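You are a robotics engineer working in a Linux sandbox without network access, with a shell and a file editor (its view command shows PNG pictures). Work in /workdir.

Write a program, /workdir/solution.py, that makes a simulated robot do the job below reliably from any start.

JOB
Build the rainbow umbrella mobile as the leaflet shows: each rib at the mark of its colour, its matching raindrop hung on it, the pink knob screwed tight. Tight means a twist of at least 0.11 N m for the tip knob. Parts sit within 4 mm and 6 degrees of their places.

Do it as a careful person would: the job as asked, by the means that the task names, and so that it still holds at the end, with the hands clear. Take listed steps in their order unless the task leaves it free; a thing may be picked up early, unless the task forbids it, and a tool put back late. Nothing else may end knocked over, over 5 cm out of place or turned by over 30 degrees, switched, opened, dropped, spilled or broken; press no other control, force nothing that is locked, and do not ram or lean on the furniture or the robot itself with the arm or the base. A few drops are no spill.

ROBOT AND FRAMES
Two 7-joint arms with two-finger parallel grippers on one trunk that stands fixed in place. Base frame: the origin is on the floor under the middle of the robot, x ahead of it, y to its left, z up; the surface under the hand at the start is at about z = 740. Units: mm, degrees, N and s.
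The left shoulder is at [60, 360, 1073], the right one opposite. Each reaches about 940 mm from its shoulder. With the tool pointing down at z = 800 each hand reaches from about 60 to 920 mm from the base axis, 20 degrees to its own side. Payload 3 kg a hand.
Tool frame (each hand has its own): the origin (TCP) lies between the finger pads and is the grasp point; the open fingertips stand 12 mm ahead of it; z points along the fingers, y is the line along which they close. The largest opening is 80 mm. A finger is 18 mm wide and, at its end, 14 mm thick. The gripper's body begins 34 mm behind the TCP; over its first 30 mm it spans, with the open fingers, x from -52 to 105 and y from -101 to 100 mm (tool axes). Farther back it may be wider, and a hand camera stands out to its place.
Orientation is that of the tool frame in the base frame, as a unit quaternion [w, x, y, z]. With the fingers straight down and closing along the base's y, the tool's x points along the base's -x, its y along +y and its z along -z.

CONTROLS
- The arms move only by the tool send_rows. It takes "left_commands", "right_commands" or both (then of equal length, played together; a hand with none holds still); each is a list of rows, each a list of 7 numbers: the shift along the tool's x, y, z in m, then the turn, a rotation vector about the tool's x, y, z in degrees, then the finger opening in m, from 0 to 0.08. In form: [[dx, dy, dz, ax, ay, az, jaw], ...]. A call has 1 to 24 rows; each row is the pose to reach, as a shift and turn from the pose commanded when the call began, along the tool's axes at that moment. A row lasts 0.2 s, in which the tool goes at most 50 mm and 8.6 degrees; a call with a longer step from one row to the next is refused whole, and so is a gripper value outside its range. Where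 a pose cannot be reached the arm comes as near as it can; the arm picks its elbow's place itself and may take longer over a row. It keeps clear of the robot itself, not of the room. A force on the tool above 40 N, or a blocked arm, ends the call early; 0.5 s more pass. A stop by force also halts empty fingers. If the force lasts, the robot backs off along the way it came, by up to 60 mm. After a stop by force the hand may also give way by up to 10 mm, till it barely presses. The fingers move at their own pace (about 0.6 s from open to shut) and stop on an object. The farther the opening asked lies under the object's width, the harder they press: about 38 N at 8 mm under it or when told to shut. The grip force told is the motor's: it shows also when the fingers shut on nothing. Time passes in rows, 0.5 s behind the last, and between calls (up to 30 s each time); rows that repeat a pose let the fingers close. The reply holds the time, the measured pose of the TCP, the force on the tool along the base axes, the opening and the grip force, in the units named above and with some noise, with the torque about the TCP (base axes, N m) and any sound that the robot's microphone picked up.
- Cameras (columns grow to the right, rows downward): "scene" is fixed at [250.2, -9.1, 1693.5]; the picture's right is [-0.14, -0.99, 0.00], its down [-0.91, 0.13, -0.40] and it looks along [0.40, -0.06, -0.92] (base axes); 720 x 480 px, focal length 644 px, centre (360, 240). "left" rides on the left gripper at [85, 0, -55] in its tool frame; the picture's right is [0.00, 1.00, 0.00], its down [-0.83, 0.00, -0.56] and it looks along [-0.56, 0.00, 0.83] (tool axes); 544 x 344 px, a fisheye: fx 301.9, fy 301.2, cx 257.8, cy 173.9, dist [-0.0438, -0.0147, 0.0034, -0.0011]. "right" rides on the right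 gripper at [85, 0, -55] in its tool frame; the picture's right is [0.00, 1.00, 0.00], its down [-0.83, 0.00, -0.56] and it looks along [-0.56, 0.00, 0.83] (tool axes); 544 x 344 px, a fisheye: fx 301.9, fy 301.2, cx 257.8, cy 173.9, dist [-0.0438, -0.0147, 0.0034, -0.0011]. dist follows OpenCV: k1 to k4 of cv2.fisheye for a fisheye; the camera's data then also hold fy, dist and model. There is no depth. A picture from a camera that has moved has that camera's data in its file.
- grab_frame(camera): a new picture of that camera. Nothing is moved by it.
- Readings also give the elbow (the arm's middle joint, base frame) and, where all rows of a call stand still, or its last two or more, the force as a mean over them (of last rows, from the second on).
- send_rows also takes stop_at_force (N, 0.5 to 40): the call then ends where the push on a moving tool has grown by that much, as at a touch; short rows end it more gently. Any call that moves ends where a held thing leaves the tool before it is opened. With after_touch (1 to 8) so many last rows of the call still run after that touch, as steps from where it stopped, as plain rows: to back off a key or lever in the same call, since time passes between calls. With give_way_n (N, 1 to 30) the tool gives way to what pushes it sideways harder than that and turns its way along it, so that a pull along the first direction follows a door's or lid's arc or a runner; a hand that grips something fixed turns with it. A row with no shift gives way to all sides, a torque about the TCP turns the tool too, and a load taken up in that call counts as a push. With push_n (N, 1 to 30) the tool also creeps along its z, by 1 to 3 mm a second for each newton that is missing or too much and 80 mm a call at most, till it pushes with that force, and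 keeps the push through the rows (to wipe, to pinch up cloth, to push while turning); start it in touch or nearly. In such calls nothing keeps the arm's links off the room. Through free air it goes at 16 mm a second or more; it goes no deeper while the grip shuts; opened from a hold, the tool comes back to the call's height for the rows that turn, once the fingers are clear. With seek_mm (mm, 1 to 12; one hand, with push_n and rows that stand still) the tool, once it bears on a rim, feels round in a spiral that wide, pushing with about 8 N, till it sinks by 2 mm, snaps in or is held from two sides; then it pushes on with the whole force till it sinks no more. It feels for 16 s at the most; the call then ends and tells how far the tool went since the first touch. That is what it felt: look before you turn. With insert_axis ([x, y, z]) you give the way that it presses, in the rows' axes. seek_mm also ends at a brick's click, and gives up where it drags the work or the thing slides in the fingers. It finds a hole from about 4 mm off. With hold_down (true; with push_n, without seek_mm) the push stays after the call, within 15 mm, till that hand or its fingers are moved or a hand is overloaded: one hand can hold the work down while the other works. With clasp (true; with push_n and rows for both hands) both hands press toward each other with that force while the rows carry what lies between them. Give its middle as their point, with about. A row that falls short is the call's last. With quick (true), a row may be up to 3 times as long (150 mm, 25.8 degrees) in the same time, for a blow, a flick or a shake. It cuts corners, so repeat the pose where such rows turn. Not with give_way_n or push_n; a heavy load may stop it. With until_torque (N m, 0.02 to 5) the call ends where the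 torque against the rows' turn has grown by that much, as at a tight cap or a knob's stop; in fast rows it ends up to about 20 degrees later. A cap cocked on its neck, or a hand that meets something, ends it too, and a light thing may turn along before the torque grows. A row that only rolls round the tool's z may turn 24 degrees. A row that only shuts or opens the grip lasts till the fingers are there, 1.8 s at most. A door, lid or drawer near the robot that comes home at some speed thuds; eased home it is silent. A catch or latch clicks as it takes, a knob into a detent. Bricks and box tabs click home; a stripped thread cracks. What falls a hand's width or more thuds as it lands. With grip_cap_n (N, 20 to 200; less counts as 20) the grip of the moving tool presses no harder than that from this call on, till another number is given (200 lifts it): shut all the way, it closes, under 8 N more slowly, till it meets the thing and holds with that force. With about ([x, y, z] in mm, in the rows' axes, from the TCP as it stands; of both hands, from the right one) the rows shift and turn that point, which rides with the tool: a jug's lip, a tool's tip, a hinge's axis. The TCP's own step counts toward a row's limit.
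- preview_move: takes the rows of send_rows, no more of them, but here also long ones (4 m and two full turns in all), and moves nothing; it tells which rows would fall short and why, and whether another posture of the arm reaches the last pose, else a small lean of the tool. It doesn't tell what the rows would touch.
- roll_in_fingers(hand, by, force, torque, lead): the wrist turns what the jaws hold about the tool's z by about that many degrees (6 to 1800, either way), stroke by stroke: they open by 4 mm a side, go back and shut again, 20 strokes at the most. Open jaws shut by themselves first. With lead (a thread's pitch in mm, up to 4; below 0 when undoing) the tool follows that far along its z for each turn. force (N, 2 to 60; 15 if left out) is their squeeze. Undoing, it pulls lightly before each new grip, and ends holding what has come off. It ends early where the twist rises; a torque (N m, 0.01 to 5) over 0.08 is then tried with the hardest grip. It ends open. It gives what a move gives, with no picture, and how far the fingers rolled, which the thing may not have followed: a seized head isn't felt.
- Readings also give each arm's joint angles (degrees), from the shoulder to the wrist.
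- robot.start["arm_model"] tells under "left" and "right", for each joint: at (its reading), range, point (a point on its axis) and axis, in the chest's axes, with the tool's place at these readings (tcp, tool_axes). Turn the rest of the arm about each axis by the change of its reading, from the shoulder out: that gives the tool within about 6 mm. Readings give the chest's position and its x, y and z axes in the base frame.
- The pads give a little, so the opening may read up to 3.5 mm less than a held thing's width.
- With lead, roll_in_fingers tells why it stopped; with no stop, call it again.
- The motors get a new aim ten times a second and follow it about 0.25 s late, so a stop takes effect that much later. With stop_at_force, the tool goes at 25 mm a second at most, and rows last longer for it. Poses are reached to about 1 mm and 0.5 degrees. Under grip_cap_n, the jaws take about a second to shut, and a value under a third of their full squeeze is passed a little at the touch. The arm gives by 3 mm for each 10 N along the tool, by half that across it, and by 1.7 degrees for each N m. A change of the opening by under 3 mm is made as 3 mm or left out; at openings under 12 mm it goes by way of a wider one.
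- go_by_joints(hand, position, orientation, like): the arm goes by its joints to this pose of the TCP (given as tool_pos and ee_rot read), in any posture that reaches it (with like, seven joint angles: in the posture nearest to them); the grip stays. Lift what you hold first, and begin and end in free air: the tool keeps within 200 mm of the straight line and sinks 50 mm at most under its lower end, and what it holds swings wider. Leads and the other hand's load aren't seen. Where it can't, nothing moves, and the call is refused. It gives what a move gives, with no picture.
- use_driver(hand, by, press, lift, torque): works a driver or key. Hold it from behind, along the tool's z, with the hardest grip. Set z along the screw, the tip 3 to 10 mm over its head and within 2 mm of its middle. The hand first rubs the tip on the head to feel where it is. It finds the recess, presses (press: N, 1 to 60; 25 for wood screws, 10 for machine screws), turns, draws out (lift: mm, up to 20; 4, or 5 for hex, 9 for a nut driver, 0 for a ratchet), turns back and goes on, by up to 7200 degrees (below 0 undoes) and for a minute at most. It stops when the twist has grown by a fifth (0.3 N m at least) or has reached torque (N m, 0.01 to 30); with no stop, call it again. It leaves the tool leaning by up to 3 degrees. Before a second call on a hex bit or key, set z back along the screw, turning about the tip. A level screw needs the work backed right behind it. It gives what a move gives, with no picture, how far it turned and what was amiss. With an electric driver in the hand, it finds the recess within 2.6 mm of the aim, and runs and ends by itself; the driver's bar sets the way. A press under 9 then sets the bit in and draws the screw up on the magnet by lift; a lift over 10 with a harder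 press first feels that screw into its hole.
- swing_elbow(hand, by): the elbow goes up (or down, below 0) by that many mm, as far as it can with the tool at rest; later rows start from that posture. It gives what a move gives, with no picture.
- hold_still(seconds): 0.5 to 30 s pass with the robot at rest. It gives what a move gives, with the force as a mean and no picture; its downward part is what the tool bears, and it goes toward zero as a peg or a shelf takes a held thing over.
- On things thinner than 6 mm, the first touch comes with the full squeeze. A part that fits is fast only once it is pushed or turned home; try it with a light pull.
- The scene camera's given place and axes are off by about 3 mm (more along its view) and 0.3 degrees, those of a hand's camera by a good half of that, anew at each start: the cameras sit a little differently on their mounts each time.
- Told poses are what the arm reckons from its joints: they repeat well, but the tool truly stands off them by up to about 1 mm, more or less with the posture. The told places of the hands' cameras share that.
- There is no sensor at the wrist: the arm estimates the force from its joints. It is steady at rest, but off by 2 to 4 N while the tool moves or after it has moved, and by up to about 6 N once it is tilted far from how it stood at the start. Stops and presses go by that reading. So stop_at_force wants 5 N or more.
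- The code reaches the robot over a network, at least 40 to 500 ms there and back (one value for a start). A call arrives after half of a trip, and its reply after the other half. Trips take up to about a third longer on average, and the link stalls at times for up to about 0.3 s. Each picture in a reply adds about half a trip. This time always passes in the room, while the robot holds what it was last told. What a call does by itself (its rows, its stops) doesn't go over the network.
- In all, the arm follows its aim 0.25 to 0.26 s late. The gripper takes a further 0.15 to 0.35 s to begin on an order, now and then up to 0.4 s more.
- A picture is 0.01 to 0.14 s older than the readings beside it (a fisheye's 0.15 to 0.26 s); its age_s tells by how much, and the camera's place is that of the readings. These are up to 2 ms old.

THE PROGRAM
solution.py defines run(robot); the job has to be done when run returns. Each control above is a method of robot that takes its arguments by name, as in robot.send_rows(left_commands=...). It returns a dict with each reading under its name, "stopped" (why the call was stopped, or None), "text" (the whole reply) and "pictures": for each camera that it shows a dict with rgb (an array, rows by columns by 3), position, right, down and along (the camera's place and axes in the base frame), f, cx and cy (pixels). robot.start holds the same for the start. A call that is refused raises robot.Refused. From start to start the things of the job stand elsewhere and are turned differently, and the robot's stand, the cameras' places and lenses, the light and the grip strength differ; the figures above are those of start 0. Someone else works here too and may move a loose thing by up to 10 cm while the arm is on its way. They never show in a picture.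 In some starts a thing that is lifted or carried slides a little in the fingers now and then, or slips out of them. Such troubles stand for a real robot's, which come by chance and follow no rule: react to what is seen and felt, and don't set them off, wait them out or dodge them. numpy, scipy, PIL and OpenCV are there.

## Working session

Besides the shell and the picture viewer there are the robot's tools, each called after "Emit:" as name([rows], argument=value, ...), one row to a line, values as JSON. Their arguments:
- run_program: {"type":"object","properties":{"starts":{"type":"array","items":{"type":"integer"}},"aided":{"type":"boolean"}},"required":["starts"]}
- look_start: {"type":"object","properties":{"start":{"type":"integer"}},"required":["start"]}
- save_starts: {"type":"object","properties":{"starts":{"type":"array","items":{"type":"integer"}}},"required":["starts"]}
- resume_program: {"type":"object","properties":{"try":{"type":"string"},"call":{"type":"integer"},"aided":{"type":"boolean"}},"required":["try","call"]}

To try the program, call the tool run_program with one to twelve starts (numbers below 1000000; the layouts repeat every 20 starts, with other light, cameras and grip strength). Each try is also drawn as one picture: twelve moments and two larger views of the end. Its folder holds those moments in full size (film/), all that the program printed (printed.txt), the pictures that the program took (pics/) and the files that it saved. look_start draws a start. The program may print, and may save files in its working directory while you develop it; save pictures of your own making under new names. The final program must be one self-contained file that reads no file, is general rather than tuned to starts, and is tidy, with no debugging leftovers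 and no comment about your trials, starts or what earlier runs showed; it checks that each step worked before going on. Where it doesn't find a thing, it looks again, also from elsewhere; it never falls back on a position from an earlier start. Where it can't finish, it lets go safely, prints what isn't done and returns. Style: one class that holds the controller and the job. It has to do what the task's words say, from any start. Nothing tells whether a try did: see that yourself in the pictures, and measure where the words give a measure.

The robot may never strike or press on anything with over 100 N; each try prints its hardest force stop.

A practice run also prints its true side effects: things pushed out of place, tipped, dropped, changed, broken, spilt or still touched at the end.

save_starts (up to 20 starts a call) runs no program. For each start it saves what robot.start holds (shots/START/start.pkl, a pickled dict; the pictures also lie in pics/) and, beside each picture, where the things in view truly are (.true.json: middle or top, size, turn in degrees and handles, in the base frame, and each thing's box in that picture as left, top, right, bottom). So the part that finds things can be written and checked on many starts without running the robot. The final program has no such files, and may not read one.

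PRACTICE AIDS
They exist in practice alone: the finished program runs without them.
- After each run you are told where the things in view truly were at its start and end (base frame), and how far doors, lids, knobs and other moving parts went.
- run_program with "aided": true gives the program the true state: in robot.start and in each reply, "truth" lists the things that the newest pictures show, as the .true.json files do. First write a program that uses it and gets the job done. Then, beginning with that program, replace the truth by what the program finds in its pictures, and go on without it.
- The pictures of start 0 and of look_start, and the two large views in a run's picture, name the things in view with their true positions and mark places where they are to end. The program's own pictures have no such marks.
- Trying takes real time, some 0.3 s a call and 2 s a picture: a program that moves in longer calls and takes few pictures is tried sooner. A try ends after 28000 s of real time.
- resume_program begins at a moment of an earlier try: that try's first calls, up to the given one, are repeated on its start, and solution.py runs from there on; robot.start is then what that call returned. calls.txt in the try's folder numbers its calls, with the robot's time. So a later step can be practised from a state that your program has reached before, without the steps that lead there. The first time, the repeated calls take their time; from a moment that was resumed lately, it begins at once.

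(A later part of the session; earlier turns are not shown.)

View /workdir/v/a.png

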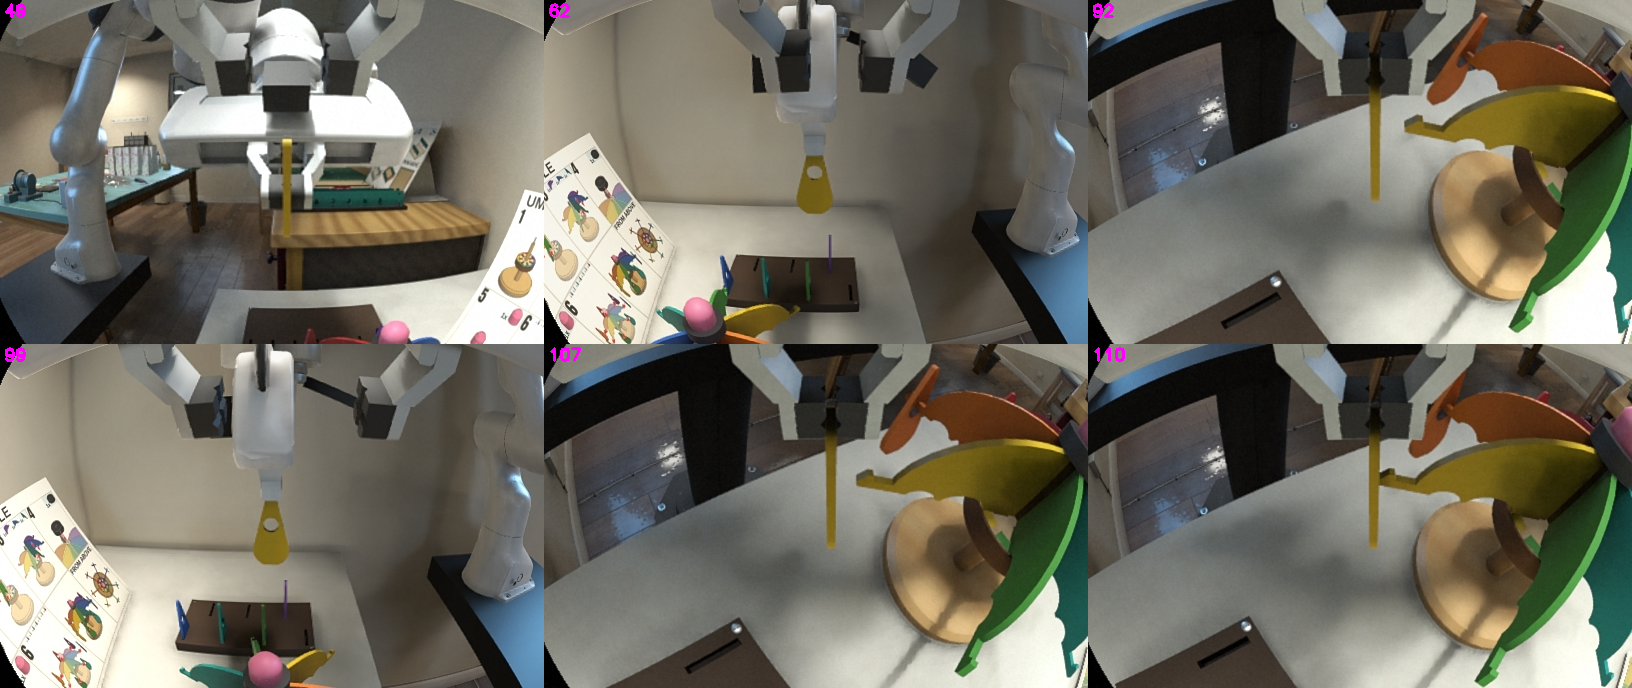

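```bash
cd /workdir; wc -l src/*.py; cat src/1_geometry.py
```

```text
  254 src/1_geometry.py
  338 src/2_vision.py
 1058 src/3_job.py
 1650 total
"""Builds the rainbow umbrella mobile: ribs, crown ring, knob, raindrops.

Everything is found with the two hand cameras. Outline models of the parts are fitted to the
edges in the pictures, first coarsely from above and then from close by before each grip and
each placing. Poses are 4 x 4 matrices; units are mm, degrees, N and s.
"""
from collections import Counter, namedtuple

import cv2
import numpy as np
from numpy.linalg import inv, norm
from scipy.optimize import linear_sum_assignment
from scipy.spatial import KDTree
from scipy.spatial.transform import Rotation


# ------------------------------------------------------------------ poses

def shift(x=0.0, y=0.0, z=0.0):
    pose = np.eye(4)
    pose[:3, 3] = x, y, z
    return pose


def turn(x=0.0, y=0.0, z=0.0):
    """The pose turned by the rotation vector x, y, z."""
    pose = np.eye(4)
    pose[:3, :3] = Rotation.from_rotvec([x, y, z], degrees=True).as_matrix()
    return pose


def twist(step):
    return shift(*step[:3]) @ turn(*step[3:])


def untwist(pose):
    return np.r_[pose[:3, 3], Rotation.from_matrix(pose[:3, :3]).as_rotvec(degrees=True)]


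def carry(pose, points):
    return np.asarray(points, float) @ pose[:3, :3].T + pose[:3, 3]


def spot(pose):
    return pose[:3, 3]


def bearing(vector):
    return np.degrees(np.arctan2(vector[1], vector[0]))


def wrap(angle, middle=0.0):
    return (angle - middle + 180.0) % 360.0 - 180.0 + middle


def lean(pose):
    """The angle between a pose's z and the vertical."""
    return np.degrees(np.arccos(np.clip(abs(pose[2, 2]), 0.0, 1.0)))


def unit(vectors):
    return vectors / np.maximum(norm(vectors, axis=-1, keepdims=True), 1e-9)


def least_turn(a, b):
    """The rotation vector that takes one direction to another."""
    axis = np.cross(a, b)
    return unit(axis) * np.degrees(np.arctan2(norm(axis), np.dot(a, b)))


def turned(pose, rotation, about):
    """The pose turned by a rotation vector about a point."""
    return shift(*about) @ turn(*rotation) @ shift(*-about) @ pose


def arc(x, z, radius, first, last, count):
    angles = np.radians(np.linspace(first, last, count))
    return [(x + radius * np.cos(a), z + radius * np.sin(a)) for a in angles]


DOWN = turn(y=180.0)        # fingers down, hand camera toward the robot


# ------------------------------------------------------------------ shapes
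# A shape has edge samples (point, tangent, the normals of the two faces that meet there and
# the outward direction), solids that hide what lies behind them, and points on its skin.

def shape(edges=(), solids=(), skin=()):
    return {"edges": np.array(edges, float).reshape(-1, 5, 3), "solids": list(solids),
            "skin": np.array(skin, float).reshape(-1, 3)}


def box(low, high):
    """A solid: its pose, its corners and no outline."""
    return np.eye(4), np.minimum(low, high), np.maximum(low, high), None


def prism(loops, half, pose=np.eye(4)):
    """A solid with an outline in x and z (four cells a mm) that reaches `half` along y."""
    low, high = np.min(loops[0], 0), np.max(loops[0], 0)
    cells = np.zeros(np.ceil((high - low)[::-1] * 4 + 1).astype(int), np.uint8)
    cv2.fillPoly(cells, [np.int32(np.round((np.array(p) - low) * 4)) for p in loops], 1)
    return pose, np.array([low[0], -half, low[1]]), np.array([high[0], half, high[1]]), cells


def cylinder(radius, bottom, top):
    return prism([arc(0, 0, radius, 0, 360, 33)], (top - bottom) / 2,
                 shift(z=(top + bottom) / 2) @ turn(x=90))


def along(a, b, step):
    """Points on a line, each in the middle of a piece about `step` long."""
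    a, b = np.array(a, float), np.array(b, float)
    count = max(1, round(norm(b - a) / step))
    return [a + (b - a) * (k + 0.5) / count for k in range(count)]


def marking(a, b, outward, facing, step=1.5):
    """Edge samples of a line that shows wherever it isn't hidden."""
    tangent, facing = unit(np.subtract(b, a)), np.array(facing, float)
    return [(p, tangent, facing, -facing, outward) for p in along(a, b, step)]


def plate(loops, half=2.0):
    """A flat part: an outline (counterclockwise) with holes (clockwise) in x and z."""
    edges, y = [], np.array([0.0, 1.0, 0.0])
    for loop in loops:
        corners = np.array([(x, 0.0, z) for x, z in loop])
        tangents = unit(np.roll(corners, -1, 0) - corners)
        walls = np.cross(y, tangents)
        for k, (a, b) in enumerate(zip(corners, np.roll(corners, -1, 0))):
            for p in along(a, b, 2.0):
                edges += [(p + side * half * y, tangents[k], walls[k], side * y, walls[k] + side * y)
                          for side in (-1, 1)]
            if walls[k] @ tangents[k - 1] > 0.05:
                edges += [(a + part * half * y, y, walls[k - 1], walls[k], walls[k - 1] + walls[k])
                          for part in (-0.45, -0.15, 0.15, 0.45)]
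    skin = np.array([edge[0] for edge in edges])[::3]
    return shape(edges, [prism(loops, half)], skin)


def lathe(profile, solids, facets=48):
    """A round part: a profile (radius, height), counterclockwise, turned about z."""
    edges, corners = [], np.array([(r, 0.0, z) for r, z in profile])
    tangents = unit(np.diff(corners, axis=0))
    walls = np.cross([0.0, 1.0, 0.0], tangents)
    before, after = turn(z=-180 / facets), turn(z=180 / facets)
    for k, wall in enumerate(walls):
        edges += [(p, tangents[k], carry(before, wall), carry(after, wall), wall)
                  for p in along(corners[k], corners[k + 1], 1.5)]
        if k:
            edges.append((corners[k], (0, 1, 0), walls[k - 1], wall, walls[k - 1] + wall))
    edges = np.concatenate([carry(turn(z=360 * k / facets), edges) for k in range(facets)])
    return shape(edges, solids, edges[::7, 0])


def hole_shape():
    """The crown ring's hole, which shows as a darker spot."""
    rim = marking((3.25, -0.5, RING_HEIGHT), (3.25, 0.5, RING_HEIGHT), (1, 0, 0), (0, 0, 1))
    return shape([carry(turn(z=angle), rim) for angle in range(0, 360, 20)])


def ring_shape():
    """The crown ring, from the middle of its bottom."""
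    ring = lathe([(0, 0), (RING_RADIUS, 0), (RING_RADIUS, RING_HEIGHT), (0, RING_HEIGHT)],
                 [cylinder(RING_RADIUS - 0.2, 0, RING_HEIGHT - 0.1)])
    return {**ring, "edges": np.concatenate([ring["edges"], hole_shape()["edges"]])}


def hub_shape():
    """The stand, from the middle of its hub's top; x points at the red mark."""
    up, edges, tones = (0, 0, 1), [], []
    inner, outer, half = SLOT_RADIUS - 6.6, SLOT_RADIUS + 6.6, 2.75
    slot = marking((inner, -1.5, 0), (inner, 1.5, 0), (-1, 0, 0), up, 1.0)
    mark = []
    for side in (-1, 1):
        slot += marking((inner + 1, side * half, 0), (outer - 1, side * half, 0), (0, side, 0), up)
        mark += list(carry(turn(z=side * 21.75), marking((30, 0, 0), (36, 0, 0), (0, side, 0), up)))
    for angle in (-19, -16, -13, -10, 10, 13, 16, 19):
        mark += list(carry(turn(z=angle), marking((28.7, -1, 0), (28.7, 1, 0), (-1, 0, 0), up, 2)))
    for k in range(7):
        edges += list(carry(turn(z=k * SECTOR), slot + mark))
        tones += [DARK] * len(slot) + [k] * len(mark)
    drums = [(65, -88, -74), (38, -16, -0.5), (7, 0, POST_TOP), (2.5, POST_TOP, STUD_TOP)]
    skin = [(x, y, top) for radius, _, top in drums for x, y in arc(0, 0, radius, 0, 352.5, 48)]
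    return {**shape(edges, [cylinder(*drum) for drum in drums[1:]], skin), "tones": np.array(tones)}


def pads_shape(opening):
    """The black finger pads in the tool frame."""
    edges, front = [], (1, 0, 0)
    for side in (-1, 1):
        def y(depth):
            return side * (opening / 2 + depth)
        edges += marking((8.8, y(9.4), -3), (8.8, y(9.4), 9), (0, side, 0), front, 0.8)
        edges += marking((8.8, y(2), 10.45), (8.8, y(8), 10.45), (0, 0, 1), front, 0.8)
        edges += marking((-7, y(8.3), -4.3), (7, y(8.3), -4.3), (0, side, 0), (0, 0, -1), 1.2)
        edges += marking((-8.8, y(2), -4.3), (-8.8, y(7), -4.3), (-1, 0, 0), (0, 0, -1), 0.8)
    return shape(edges)


def hand_shape(opening):
    """The gripper with its camera, as boxes in the tool frame."""
    solids = [box((-27, -102, -130), (27, 102, -34)), box((-53, -22, -130), (0, 22, -42)),
              box((-56, -56, -260), (56, 56, -105))]
    for side in (-1, 1):
        gap = side * opening / 2
        solids += [box((-9.5, gap, -5), (9.5, gap + side * 14.5, 12.5)),
                   box((-10, gap + side * 7, -12), (10, gap + side * 20, -3)),
                   box((-11.5, gap + side * 10, -36), (11.5, gap + side * 26, -12))]
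    return shape(solids=solids + [box((30, -19, -110), (106, 19, -38))])


def rack_shape(length, width):
    x, y = np.meshgrid(np.linspace(-length / 2, length / 2, 25), np.linspace(-width / 2, width / 2, 13))
    return shape(solids=[box((-length / 2, -width / 2, -RACK_HEIGHT), (length / 2, width / 2, 0))],
                 skin=np.stack([x, y, 0 * x], -1))


COLOURS = ("red", "orange", "yellow", "green", "teal", "blue", "purple")   # round the hub
HUES = np.array([1.0, 25.0, 48.0, 117.0, 178.0, 222.0, 268.0, 338.0])      # these and pink
PINK, DARK = 7, 8

TABLE = 740.0
RACK_HEIGHT = 17.0
HUB_TOP = TABLE + 88.0
POST_TOP, RING_SEAT, KNOB_SEAT, STUD_TOP = 57.0, 58.0, 70.0, 79.0      # over the hub
SLOT_RADIUS = 21.0
SECTOR = 360.0 / 7
TAB_DEPTH = 14.0
RING_RADIUS, RING_HEIGHT = 18.5, 12.0

# A rib: from the middle of its tab's root, x toward the hook. A raindrop: from its hole.
RIB_OUTLINE = [(-12, 0), (-6, 0), (-6, -12.6), (-4.6, -TAB_DEPTH), (4.6, -TAB_DEPTH), (6, -12.6), (6, 0),
               (15.4, 0), (18.5, 3.7), (23.2, 6.7), (30, 8.1), (37.3, 7.2), (43, 4.3), (46.4, 0), (49.3, 0),
               (52, 3.4), (57.4, 5.1), (63, 3.9), (66.8, 0), (91.9, 0), (93, 3), (89, 8.4), (86.4, 8.5),
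               (85.4, 5), (75.8, 5), (73.4, 13), (70.2, 19.7), (65.2, 26.6), (60.1, 32), (49.9, 39.9),
               (39.6, 45.6), (29.4, 49.9), (19.2, 53), (9, 55.4), (-1.3, 57.1), (-12, 58)]
DROP_OUTLINE = arc(0, -27, 18, 166, 374, 19) + arc(0, 35.5, 2.7, 14, 166, 4)
SHAPES = {
    "rib": plate([RIB_OUTLINE]),
    "raindrop": plate([DROP_OUTLINE, arc(0, 0, 7.3, 360, 20, 18)]),
    "ring": ring_shape(),
    "knob": lathe([(0, 0), (12.9, 0), (12.9, 12.9), (12, 16.4), (9.1, 20.3), (4.8, 23), (0, 24)],
                  [cylinder(12.7, 0, 13), cylinder(8, 13, 20)]),
    "stand": hub_shape(),
    "rib rack": rack_shape(234, 124),
    "raindrop rack": rack_shape(213, 114),
}
# Where the parts stand in their racks, from the middle of the rack's top.
RACK_PLACES = {
    "rib": [shift(35 * k, -42.5, 0) @ turn(z=90) for k in range(-3, 4)],
    "raindrop": [shift(32 * k, 32 if k % 2 else -32, 30) @ turn(z=-90) for k in range(-3, 4)],
}
```

```bash
cd /workdir; sed -n 1,420p src/3_job.py
```

```text
# ------------------------------------------------------------------ the job

HANDS = ("left", "right")
OTHER = {"left": "right", "right": "left"}
SIDE = {"left": 1.0, "right": -1.0}
SHOULDER = {"left": np.array([60.0, 360.0]), "right": np.array([60.0, -360.0])}
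SHOULDER_HEIGHT = 1073.0
REACH = 722.0               # from a shoulder to its wrist
CLEAR_HEIGHT = 945.0        # above all that stands on the table
ELBOW_ROOM = 178.0          # round the stand's axis, for a hand beside the ribs
TIGHT = 0.11
PITCH = 1.2                 # of the stud's thread
FLAT = ("rib", "raindrop")
RIBS = [colour + " rib" for colour in COLOURS]
RAINDROPS = [colour + " raindrop" for colour in COLOURS]
FITTER = {"rib": "left", "raindrop": "right"}
WRIST_MIDDLE = -45.0        # of the last joint
NOTCH = shift(80.6, 0.0, -2.2)      # a hanging raindrop's hole, in its rib's frame
DROP_LEAN = 15.0
SAG = 1.5                   # of a rib in its slot
ASKEW = 4.8                 # a raindrop that hangs further from square is hung anew
GENTLY = {"speed": 25.0, "stop_at_force": 8.0}
TRIES = 8


# A grip: the tool in a part's frame, the width between the fingers, what can be done so and how
# much wider the fingers come. The part can be fitted as it is held, or passed to the other hand,
# or only laid out elsewhere.
Grip = namedtuple("Grip", "tool width use spare", defaults=[14.0])
FIT, PASS, LAY, USELESS = range(4)
TIPS = shift(z=10.5)        # where the fingers hold a flat part by its edges


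class Trouble(Exception):
    """A step did not work; `missing` names a thing that has to be looked for."""

    def __init__(self, text, missing=None):
        super().__init__(text)
        self.missing = missing


class Blocked(Trouble):
    """A thing can't be taken as it lies."""


def kind_of(name):
    return name.split()[-1]


def rib_of(raindrop):
    return raindrop.replace("raindrop", "rib")


def slot_pose(stand, colour):
    return stand @ turn(z=colour * SECTOR) @ shift(x=SLOT_RADIUS)


def upright(pose, height):
    return shift(*spot(pose)[:2], height) @ turn(z=bearing(pose[:3, 0]))


def levelled(pose, about):
    """The pose of a flat part, turned level about a point."""
    return turned(pose, least_turn(pose[:3, 1], (0, 0, np.sign(pose[2, 1]))), about)


def resting(item, pose):
    """The pose of a flat part made level where it nearly is, and lifted out of the table."""
    if abs(pose[2, 1]) > np.cos(np.radians(8.0)):
        pose = levelled(pose, carry(pose, item["shape"]["skin"].mean(0)))
    return shift(z=max(TABLE - carry(pose, item["shape"]["skin"])[:, 2].min(), 0.0)) @ pose


def by_edge(grip):
    """Whether a tool, given in a flat part's frame, stands square to that part."""
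    return abs(grip[1, 2]) > 0.7


def face_grip(x, z, angle, camera=0, use=FIT):
    return Grip(shift(x, 0, z) @ turn(y=angle) @ turn(z=camera) @ turn(x=180), 4.0, use)


def edge_grips(x, z, width, angles, use):
    return [Grip(shift(x, 0, z) @ turn(y=angle) @ turn(z=side) @ turn(y=90) @ inv(TIPS), width, use)
            for angle in angles for side in (-90, 90)]


def round_grips(height, width):
    return [Grip(shift(z=height) @ turn(z=angle) @ turn(x=180), width, FIT) for angle in range(0, 360, 15)]


GRIPS = {
    "rib": [Grip(shift(17, 0, 49 + 0.6 * abs(angle)) @ turn(x=180 + angle), 4.0, FIT) for angle in (0, -5, 5)],
    "raindrop": [face_grip(0, 35, 0, camera) for camera in (0, 180)],
    "ring": round_grips(14.5, 36.0),
    "knob": round_grips(16.0, 25.0),
}
# For parts that have fallen.
SPARE_GRIPS = {
    "rib": [face_grip(x, z, angle) for x, z in ((17, 49), (38, 43)) for angle in (-12, 12)]
    + [face_grip(x, z, angle, 180, PASS) for x, z, angle in ((-10, 12, -98), (-10, 8, -124), (-2, -9, -150))]
    + [face_grip(x, z, angle, camera, LAY) for camera in (0, 180)
       for x, z, angle in ((-6, 52, -30), (55, 33, 40), (86, 3, 100), (50, 5, 170), (0, -8, 200))]
    + edge_grips(0, -13, 12.0, (0, -10, 10), PASS) + edge_grips(0, -13, 12.0, (170, 180, 190), LAY)
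    + edge_grips(18, 27.5, 55.0, (78, 90, 102, 258, 270, 282), LAY)
    + edge_grips(88, 4, 8.5, (70, 90, 110, 250, 270, 290), LAY),
    "raindrop": [face_grip(0, 33, angle, camera) for angle in (-12, 12) for camera in (0, 180)]
    + [face_grip(*arc(0, -27, 16, 90 - angle, 0, 1)[0], angle, 180 * (angle < 0), PASS)
       for angle in (-150, -124, -98, 98, 124, 150)]
    + [face_grip(0, z, angle, camera, LAY) for camera in (0, 180) for z, angle in ((30, -60), (30, 60), (-43, 180))]
    + edge_grips(0, -27, 36.0, (0, -12, 12, -24, 24), PASS) + edge_grips(0, -27, 36.0, (160, 180, 200), LAY)
    + edge_grips(0, 10, 19.0, (0, -14, 14, 166, 180, 194), LAY),
}


def plumb(grip, pose):
    """What becomes of a grip on a fallen part at this pose when the hand stays upright."""
    tool = pose @ grip.tool
    tilt = least_turn(tool[:3, 2], (0, 0, -1))
    if norm(tilt) < 6.5:
        return grip
    if by_edge(grip.tool):
        about, skew, spare = spot(tool @ TIPS), norm(tilt), grip.spare
    else:
        about, skew, spare = spot(tool), abs(tilt @ tool[:3, 1]), grip.spare + 30.0 * abs(tool[2, 1])
    use = USELESS if norm(tilt) > 44.0 else LAY if skew > 14.0 else grip.use
    return Grip(inv(pose) @ turned(tool, tilt, about), grip.width, use, spare)


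def room(tool, opening, points):
    """The least gap between points and the hand as it comes along its z."""
    points = carry(inv(tool), points)
    gaps = [np.maximum(low - [0, 0, 1000] - points, points - high) for _, low, high, _ in hand_shape(opening)["solids"]]
    return min((norm(np.maximum(gap, 0), axis=1) + np.minimum(gap.max(1), 0)).min() for gap in gaps)


def apart(a, b):
    """The level distance between two poses."""
    return norm(spot(a)[:2] - spot(b)[:2])


class MobileBuilder:
    def __init__(self, robot):
        self.robot = robot
        self.readings = dict(robot.start)
        self.opening = {hand: 80.0 for hand in HANDS}
        self.mount = {}             # hand: the correction of its camera's place
        self.white = {}
        self.overviews = 0
        self.troubled = False
        self.things = {}
        self.racked = set()         # the flat parts that stand untouched in their racks
        self.lost = set()           # what has to be looked for before it is used
        self.held = {}              # hand: the name of what it holds, and the tool in that thing's frame
        self.grip = {}              # hand: the grip that it last shut with
        self.squeezed = {}          # hand: its width when its hold was last checked
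        self.mounted = ["stand"]    # the stand and all that is on it
        self.area = None            # the cells of the table round the racks
        self.site = None            # where the mobile is built
        self.vacated = {}           # hand: where its tool last took a part
        self.tried = Counter()      # the grips tried on parts that have gone astray

    # -------------------------------------------------------------- moving

    def tool(self, hand):
        w, x, y, z = self.readings[hand + "_ee_rot"]
        pose = shift(*self.readings[hand + "_tool_pos"])
        pose[:3, :3] = Rotation.from_quat([x, y, z, w]).as_matrix()
        return pose

    def width(self, hand):
        return self.readings[hand + "_grip_width"]

    def pose(self, name):
        return self.things[name]["pose"]

    def set_pose(self, name, pose):
        motion = pose @ inv(self.pose(name))
        for key in self.body(name):
            self.things[key]["pose"] = motion @ self.pose(key)

    def call(self, control, **arguments):
        reply = getattr(self.robot, control)(**arguments)
        self.readings.update(reply)
        for hand, (name, grip) in self.held.items():
            self.set_pose(name, self.tool(hand) @ inv(grip))
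            if self.width(hand) < self.squeezed[hand] / 2:
                del self.held[hand]
                raise Trouble(f"the {name} has slipped out", name)
        return reply

    def wrist(self, hand, pose):
        """The middle of the wrist's range at this place, as a turn about the vertical."""
        return bearing(spot(pose)[:2] - SHOULDER[hand]) - 57.0 * SIDE[hand]

    def yaw(self, hand, pose):
        return wrap(bearing(pose[:3, 1]) - 90.0, self.wrist(hand, pose))

    def strain(self, hand, pose):
        """Below 1 where the arm reaches a pose, and the smaller the more easily."""
        x, y, z = carry(inv(pose @ shift(z=-210.0)), [*SHOULDER[hand], SHOULDER_HEIGHT])
        return max(np.hypot(np.hypot(x, y) - 88.0, z) / REACH,
                   abs(self.yaw(hand, pose) - self.wrist(hand, pose)) / 165.0)

    def send(self, hand, poses, start=None, **options):
        """Plays poses as rows; tells whether they all ran."""
        start = self.tool(hand) if start is None else start
        rows = [[*(step[:3] / 1000), *step[3:], self.opening[hand] / 1000]
                for step in (untwist(inv(start) @ pose) for pose in poses)]
        reply = self.call("send_rows", **{hand + "_commands": np.array(rows).tolist()}, **options)
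        miss = untwist(inv(poses[-1]) @ self.tool(hand))
        return not reply["stopped"] and norm(miss[:3]) < 12.0 and norm(miss[3:]) < 4.0

    def leg(self, hand, start, goal, speed):
        """The poses of a straight move that eases in and out."""
        way, tilt = spot(goal) - spot(start), least_turn(start[:3, 2], goal[:3, 2])
        roll = wrap(untwist(inv(turn(*tilt) @ start) @ goal)[5], self.yaw(hand, start) - self.yaw(hand, goal))
        count = int(max(norm(way) / (0.2 * speed), (abs(roll) + norm(tilt)) / 8.2) + 2.0)
        pace = np.minimum(np.minimum(np.arange(1, count + 1), np.arange(count, 0, -1)) / 2.0, 1.0)
        return [shift(*(part * way)) @ turned(start, part * tilt, spot(start)) @ turn(z=part * roll)
                for part in np.cumsum(pace) / pace.sum()]

    def move(self, hand, *goals, speed=220.0, **options):
        """Goes through the goals on straight ways; tells whether the hand got there."""
        poses = [self.tool(hand)]
        for goal in goals:
            poses += self.leg(hand, poses[-1], goal, speed)
        poses.append(poses[-1])
        for chunk in np.array_split(np.arange(1, len(poses)), int(np.ceil((len(poses) - 1) / 21))):
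            if not self.send(hand, [poses[k] for k in chunk], poses[chunk[0] - 1], **options):
                return False
        return True

    def go(self, hand, *goals, **options):
        if not self.move(hand, *goals, **options):
            raise Trouble(f"the {hand} hand did not get where it should")

    def slide(self, hand, place, **options):
        """Shifts the held part to a place without turning it; tells whether it got there."""
        way = spot(place) - spot(self.pose(self.held[hand][0]))
        return self.move(hand, shift(*way) @ self.tool(hand), **options)

    def settle(self, hand, pose):
        """Brings the held part to a pose in free air and makes up for what the arm falls short."""
        self.go(hand, self.tool_for(hand, pose), **GENTLY)
        for _ in range(2):
            if norm(spot(pose) - spot(self.pose(self.held[hand][0]))) > 0.6:
                self.slide(hand, pose)

    def rise(self, hand, height):
        self.go(hand, self.tool(hand) @ shift(z=-height), speed=70.0)

    def over(self, hand, pose):
        """The pose lifted till the hand and its load clear all that is on the table."""
        points = [(0, 0, 15), (0, 102, -34), (0, -102, -34), (106, 0, -38)]
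        if hand in self.held:
            name, grip = self.held[hand]
            points += list(carry(inv(grip), self.things[name]["shape"]["skin"])) * (kind_of(name) in FLAT)
        return shift(z=max(CLEAR_HEIGHT - carry(pose, points)[:, 2].min(), 0.0)) @ pose

    def straighten(self, hand):
        """Keeps the elbow in the arm's upright plane, away from the room to either side."""
        joints = self.readings[hand + "_joint angles"]
        if abs(joints[2]) > 15.0:
            toward = bearing(spot(self.tool(hand) @ shift(z=-210.0))[:2] - SHOULDER[hand])
            like = [float(-SIDE[hand] * toward), joints[1], 0.0, joints[3], 0.0, joints[5], joints[6]]
            self.call("go_by_joints", hand=hand, position=list(self.readings[hand + "_tool_pos"]),
                      orientation=list(self.readings[hand + "_ee_rot"]), like=like)

    def travel(self, hand, goal, **descent):
        """Up, across and down."""
        for pose in (self.tool(hand), goal):
            corner = self.over(hand, pose)
            if norm(untwist(inv(self.tool(hand)) @ corner)) > 3.0:
                self.go(hand, corner)
            self.straighten(hand)
        if corner[2, 3] > goal[2, 3]:
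            self.go(hand, goal, **descent)

    def rest(self, hand):
        right = -355.0 if self.site is None else self.site[1, 3] - 320.0
        return {"left": shift(340.0, 340.0, 1130.0), "right": shift(470.0, right, 1080.0)}[hand] @ DOWN

    def park(self, hand):
        if apart(self.tool(hand), self.rest(hand)) > 30.0:
            self.travel(hand, self.rest(hand))

    def roll(self, hand, angle):
        """Turns the hand about its own axis."""
        parts = (1 - np.cos(np.linspace(0.0, np.pi, int(abs(angle) / 12.0) + 5))) / 2
        if not self.send(hand, [self.tool(hand) @ turn(z=angle * part) for part in parts[1:]]):
            raise Trouble(f"the {hand} wrist did not turn")

    def set_fingers(self, hand, opening):
        self.opening[hand] = opening
        self.send(hand, [self.tool(hand)] * 2)

    def hold(self, hand, name):
        """Notes that the hand holds a thing, which the fingers have centred between them."""
        pose = inv(self.tool(hand)) @ self.pose(name)
        if not by_edge(inv(pose)):
            normal = pose[:3, 1] if kind_of(name) in FLAT else unit(np.cross(pose[:3, 2], (1, 0, 0)))
            square = least_turn(normal, (0, np.sign(normal[1]), 0))
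            pose = shift(y=-pose[1, 3]) @ turned(pose, square, spot(pose))
        self.held[hand], self.squeezed[hand] = (name, inv(pose)), self.width(hand)
        self.set_pose(name, self.tool(hand) @ pose)

    def holder(self, name):
        return next((hand for hand, (key, _) in self.held.items() if key == name), None)

    def release(self, hand, opening):
        self.held.pop(hand, None)
        self.set_fingers(hand, opening)

    def tool_for(self, hand, pose):
        """Where the tool has to be for the part that it holds to be at `pose`."""
        return pose @ self.held[hand][1]

    def skin(self, names):
        return np.vstack([carry(self.pose(name), self.things[name]["shape"]["skin"]) for name in names])

    def body(self, name):
        """The things that move with a thing."""
        return self.mounted if name == "stand" else [name]

    def surroundings(self, name):
        return self.skin([key for key in self.things if key not in self.body(name)])

    def overreach(self, pose):
        """How far the hand goes behind the racks, where the leaflet leans back, or far to their sides."""
        x, y, z = carry(pose, [(0, 101, -36), (0, -101, -36), (106, 0, -38), (-53, 0, -42)]).T
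        behind = x - self.pose("rib rack")[0, 3] - 0.65 * (z - TABLE) - 125.0
        right = self.pose("raindrop rack")[1, 3] - 240.0 - y
        left = np.minimum(y - self.pose("rib rack")[1, 3] - 150.0, TABLE + 150.0 - z)
        return max(behind.max(), right.max(), 5.0 * left.max(), 0.0)

    # -------------------------------------------------------------- seeing

    def look(self, hand):
        picture = self.call("grab_frame", camera=hand)["pictures"][hand]
        u, _, v = np.linalg.svd(np.array([picture["right"], picture["down"], picture["along"]]).T)
        told = shift(*picture["position"])
        told[:3, :3] = u @ v
        tool = told @ inv(CAMERA)
        if hand not in self.white:
            self.white[hand] = white_balance(picture["rgb"])
        return {"rgb": (picture["rgb"] / self.white[hand]).astype(np.float32),
                "pose": tool @ self.mount.get(hand, np.eye(4)) @ CAMERA, "tool": tool, "hand": hand,
                "opening": self.width(hand), "focal": np.array([picture["f"], picture["fy"]]),
                "centre": np.array([picture["cx"], picture["cy"]]) - 0.5, "dist": list(picture["dist"]),
                "hands": [thing(hand_shape(self.width(h)), self.tool(h)) for h in HANDS]}

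    def calibrate(self, hand, views):
        """Finds how the camera sits on the hand from the finger pads in its pictures."""
        own = [{**view, "pose": CAMERA, "hands": []} for view in views]
        motion, share, _ = fit(own, [thing(pads_shape(views[0]["opening"]), np.eye(4), DARK)],
                               [2, 2, 2, 0.2, 0.2, 0.2], reaches=(12, 8, 4, 2, 2), frame=shift(*spot(CAMERA)))
        if share < 0.5:
            raise Trouble(f"the {hand} camera does not show its fingers")
        self.mount[hand] = inv(motion)
        for view in views:
            view["pose"] = view["tool"] @ self.mount[hand] @ CAMERA

    def match(self, views, names, slack, guess=None, **options):
        """Fits known things as one body; gives the first one's pose, the share and the points found."""
        guess = self.pose(names[0]) if guess is None else guess
        step = guess @ inv(self.pose(names[0]))
        items = [{**self.things[name], "pose": step @ self.pose(name)} for name in names]
        others = [item for name, item in self.things.items() if name not in names]
        motion, share, found = fit(views, items, slack, others, **options)
        return motion @ guess, share, found

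    def locate(self, views, name, slack, least=0.6, **options):
        """Corrects the pose of a thing that is about where it is thought to be; tells whether it is."""
        pose, share, _ = self.match(views, self.body(name), slack, **options)
        if share > least:
            self.set_pose(name, pose)
        return share > least

    def find_rack(self, views, kind):
        best = 0.0, None, None
        for guess in rack_guesses(views, SHAPES[kind + " rack"]):
            parts = [thing(SHAPES[kind], guess @ place) for place in RACK_PLACES[kind]]
            votes = np.array([face_tones(views, part, [p for p in parts if p is not part]) for part in parts])
            for part, tone in zip(parts, linear_sum_assignment(-votes)[1]):
                part["tone"] = tone
            motion, share, _ = fit(views, parts, [6, 6, 1, 0.1, 0.1, 3], reaches=(8, 6, 4, 3, 2), frame=guess)
            if share > best[0]:
                best = share, motion @ guess, [{**part, "pose": motion @ part["pose"]} for part in parts]
        share, rack, parts = best
        if share > 0.4:
            self.things[kind + " rack"] = thing(SHAPES[kind + " rack"], rack)
            for part in parts:
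                self.things[f"{COLOURS[part['tone']]} {kind}"] = part
                self.racked.add(f"{COLOURS[part['tone']]} {kind}")
        return share > 0.4

    def find(self, views, name, least=0.55):
        """Searches all that the views show for a thing; tells whether it is there."""
        item = self.things.setdefault(name, thing(SHAPES[kind_of(name)], np.eye(4),
                                                  {"ring": DARK, "knob": PINK}.get(name)))
        names, slack, reaches = [name], [8, 8, 0.3, 0.1, 0.1, 0.1], (14, 9, 6, 4, 2.5, 2)
        if name == "stand":
            ribs = [self.things[key]["tone"] for key in self.mounted if kind_of(key) == "rib"]
            names, guesses, slack = self.mounted, stand_guesses(views, self.area, ribs), [*slack[:5], 6]
        elif kind_of(name) in FLAT:
            twins = [other for other in self.things.values() if other is not item and other["tone"] == item["tone"]]
            guesses = [item["pose"], *tumbled_guesses(views, item, twins, self.area)]
            slack, reaches = [4, 4, 4, 6, 6, 6], (8, 5, 3, 2, 2)
        else:
            guesses = {"ring": ring_guesses, "knob": knob_guesses}[name](views, self.area)
        matches = [self.match(views, names, slack, guess, reaches=reaches) for guess in guesses]
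        pose, share, found = max(matches, key=lambda match: match[1] * match[2] * (match[1] > least))
        if share > least and found > 30:
            self.set_pose(name, resting(item, pose) if kind_of(name) in FLAT else upright(pose, guesses[0][2, 3]))
        return share > least and found > 30

    def overview(self):
```

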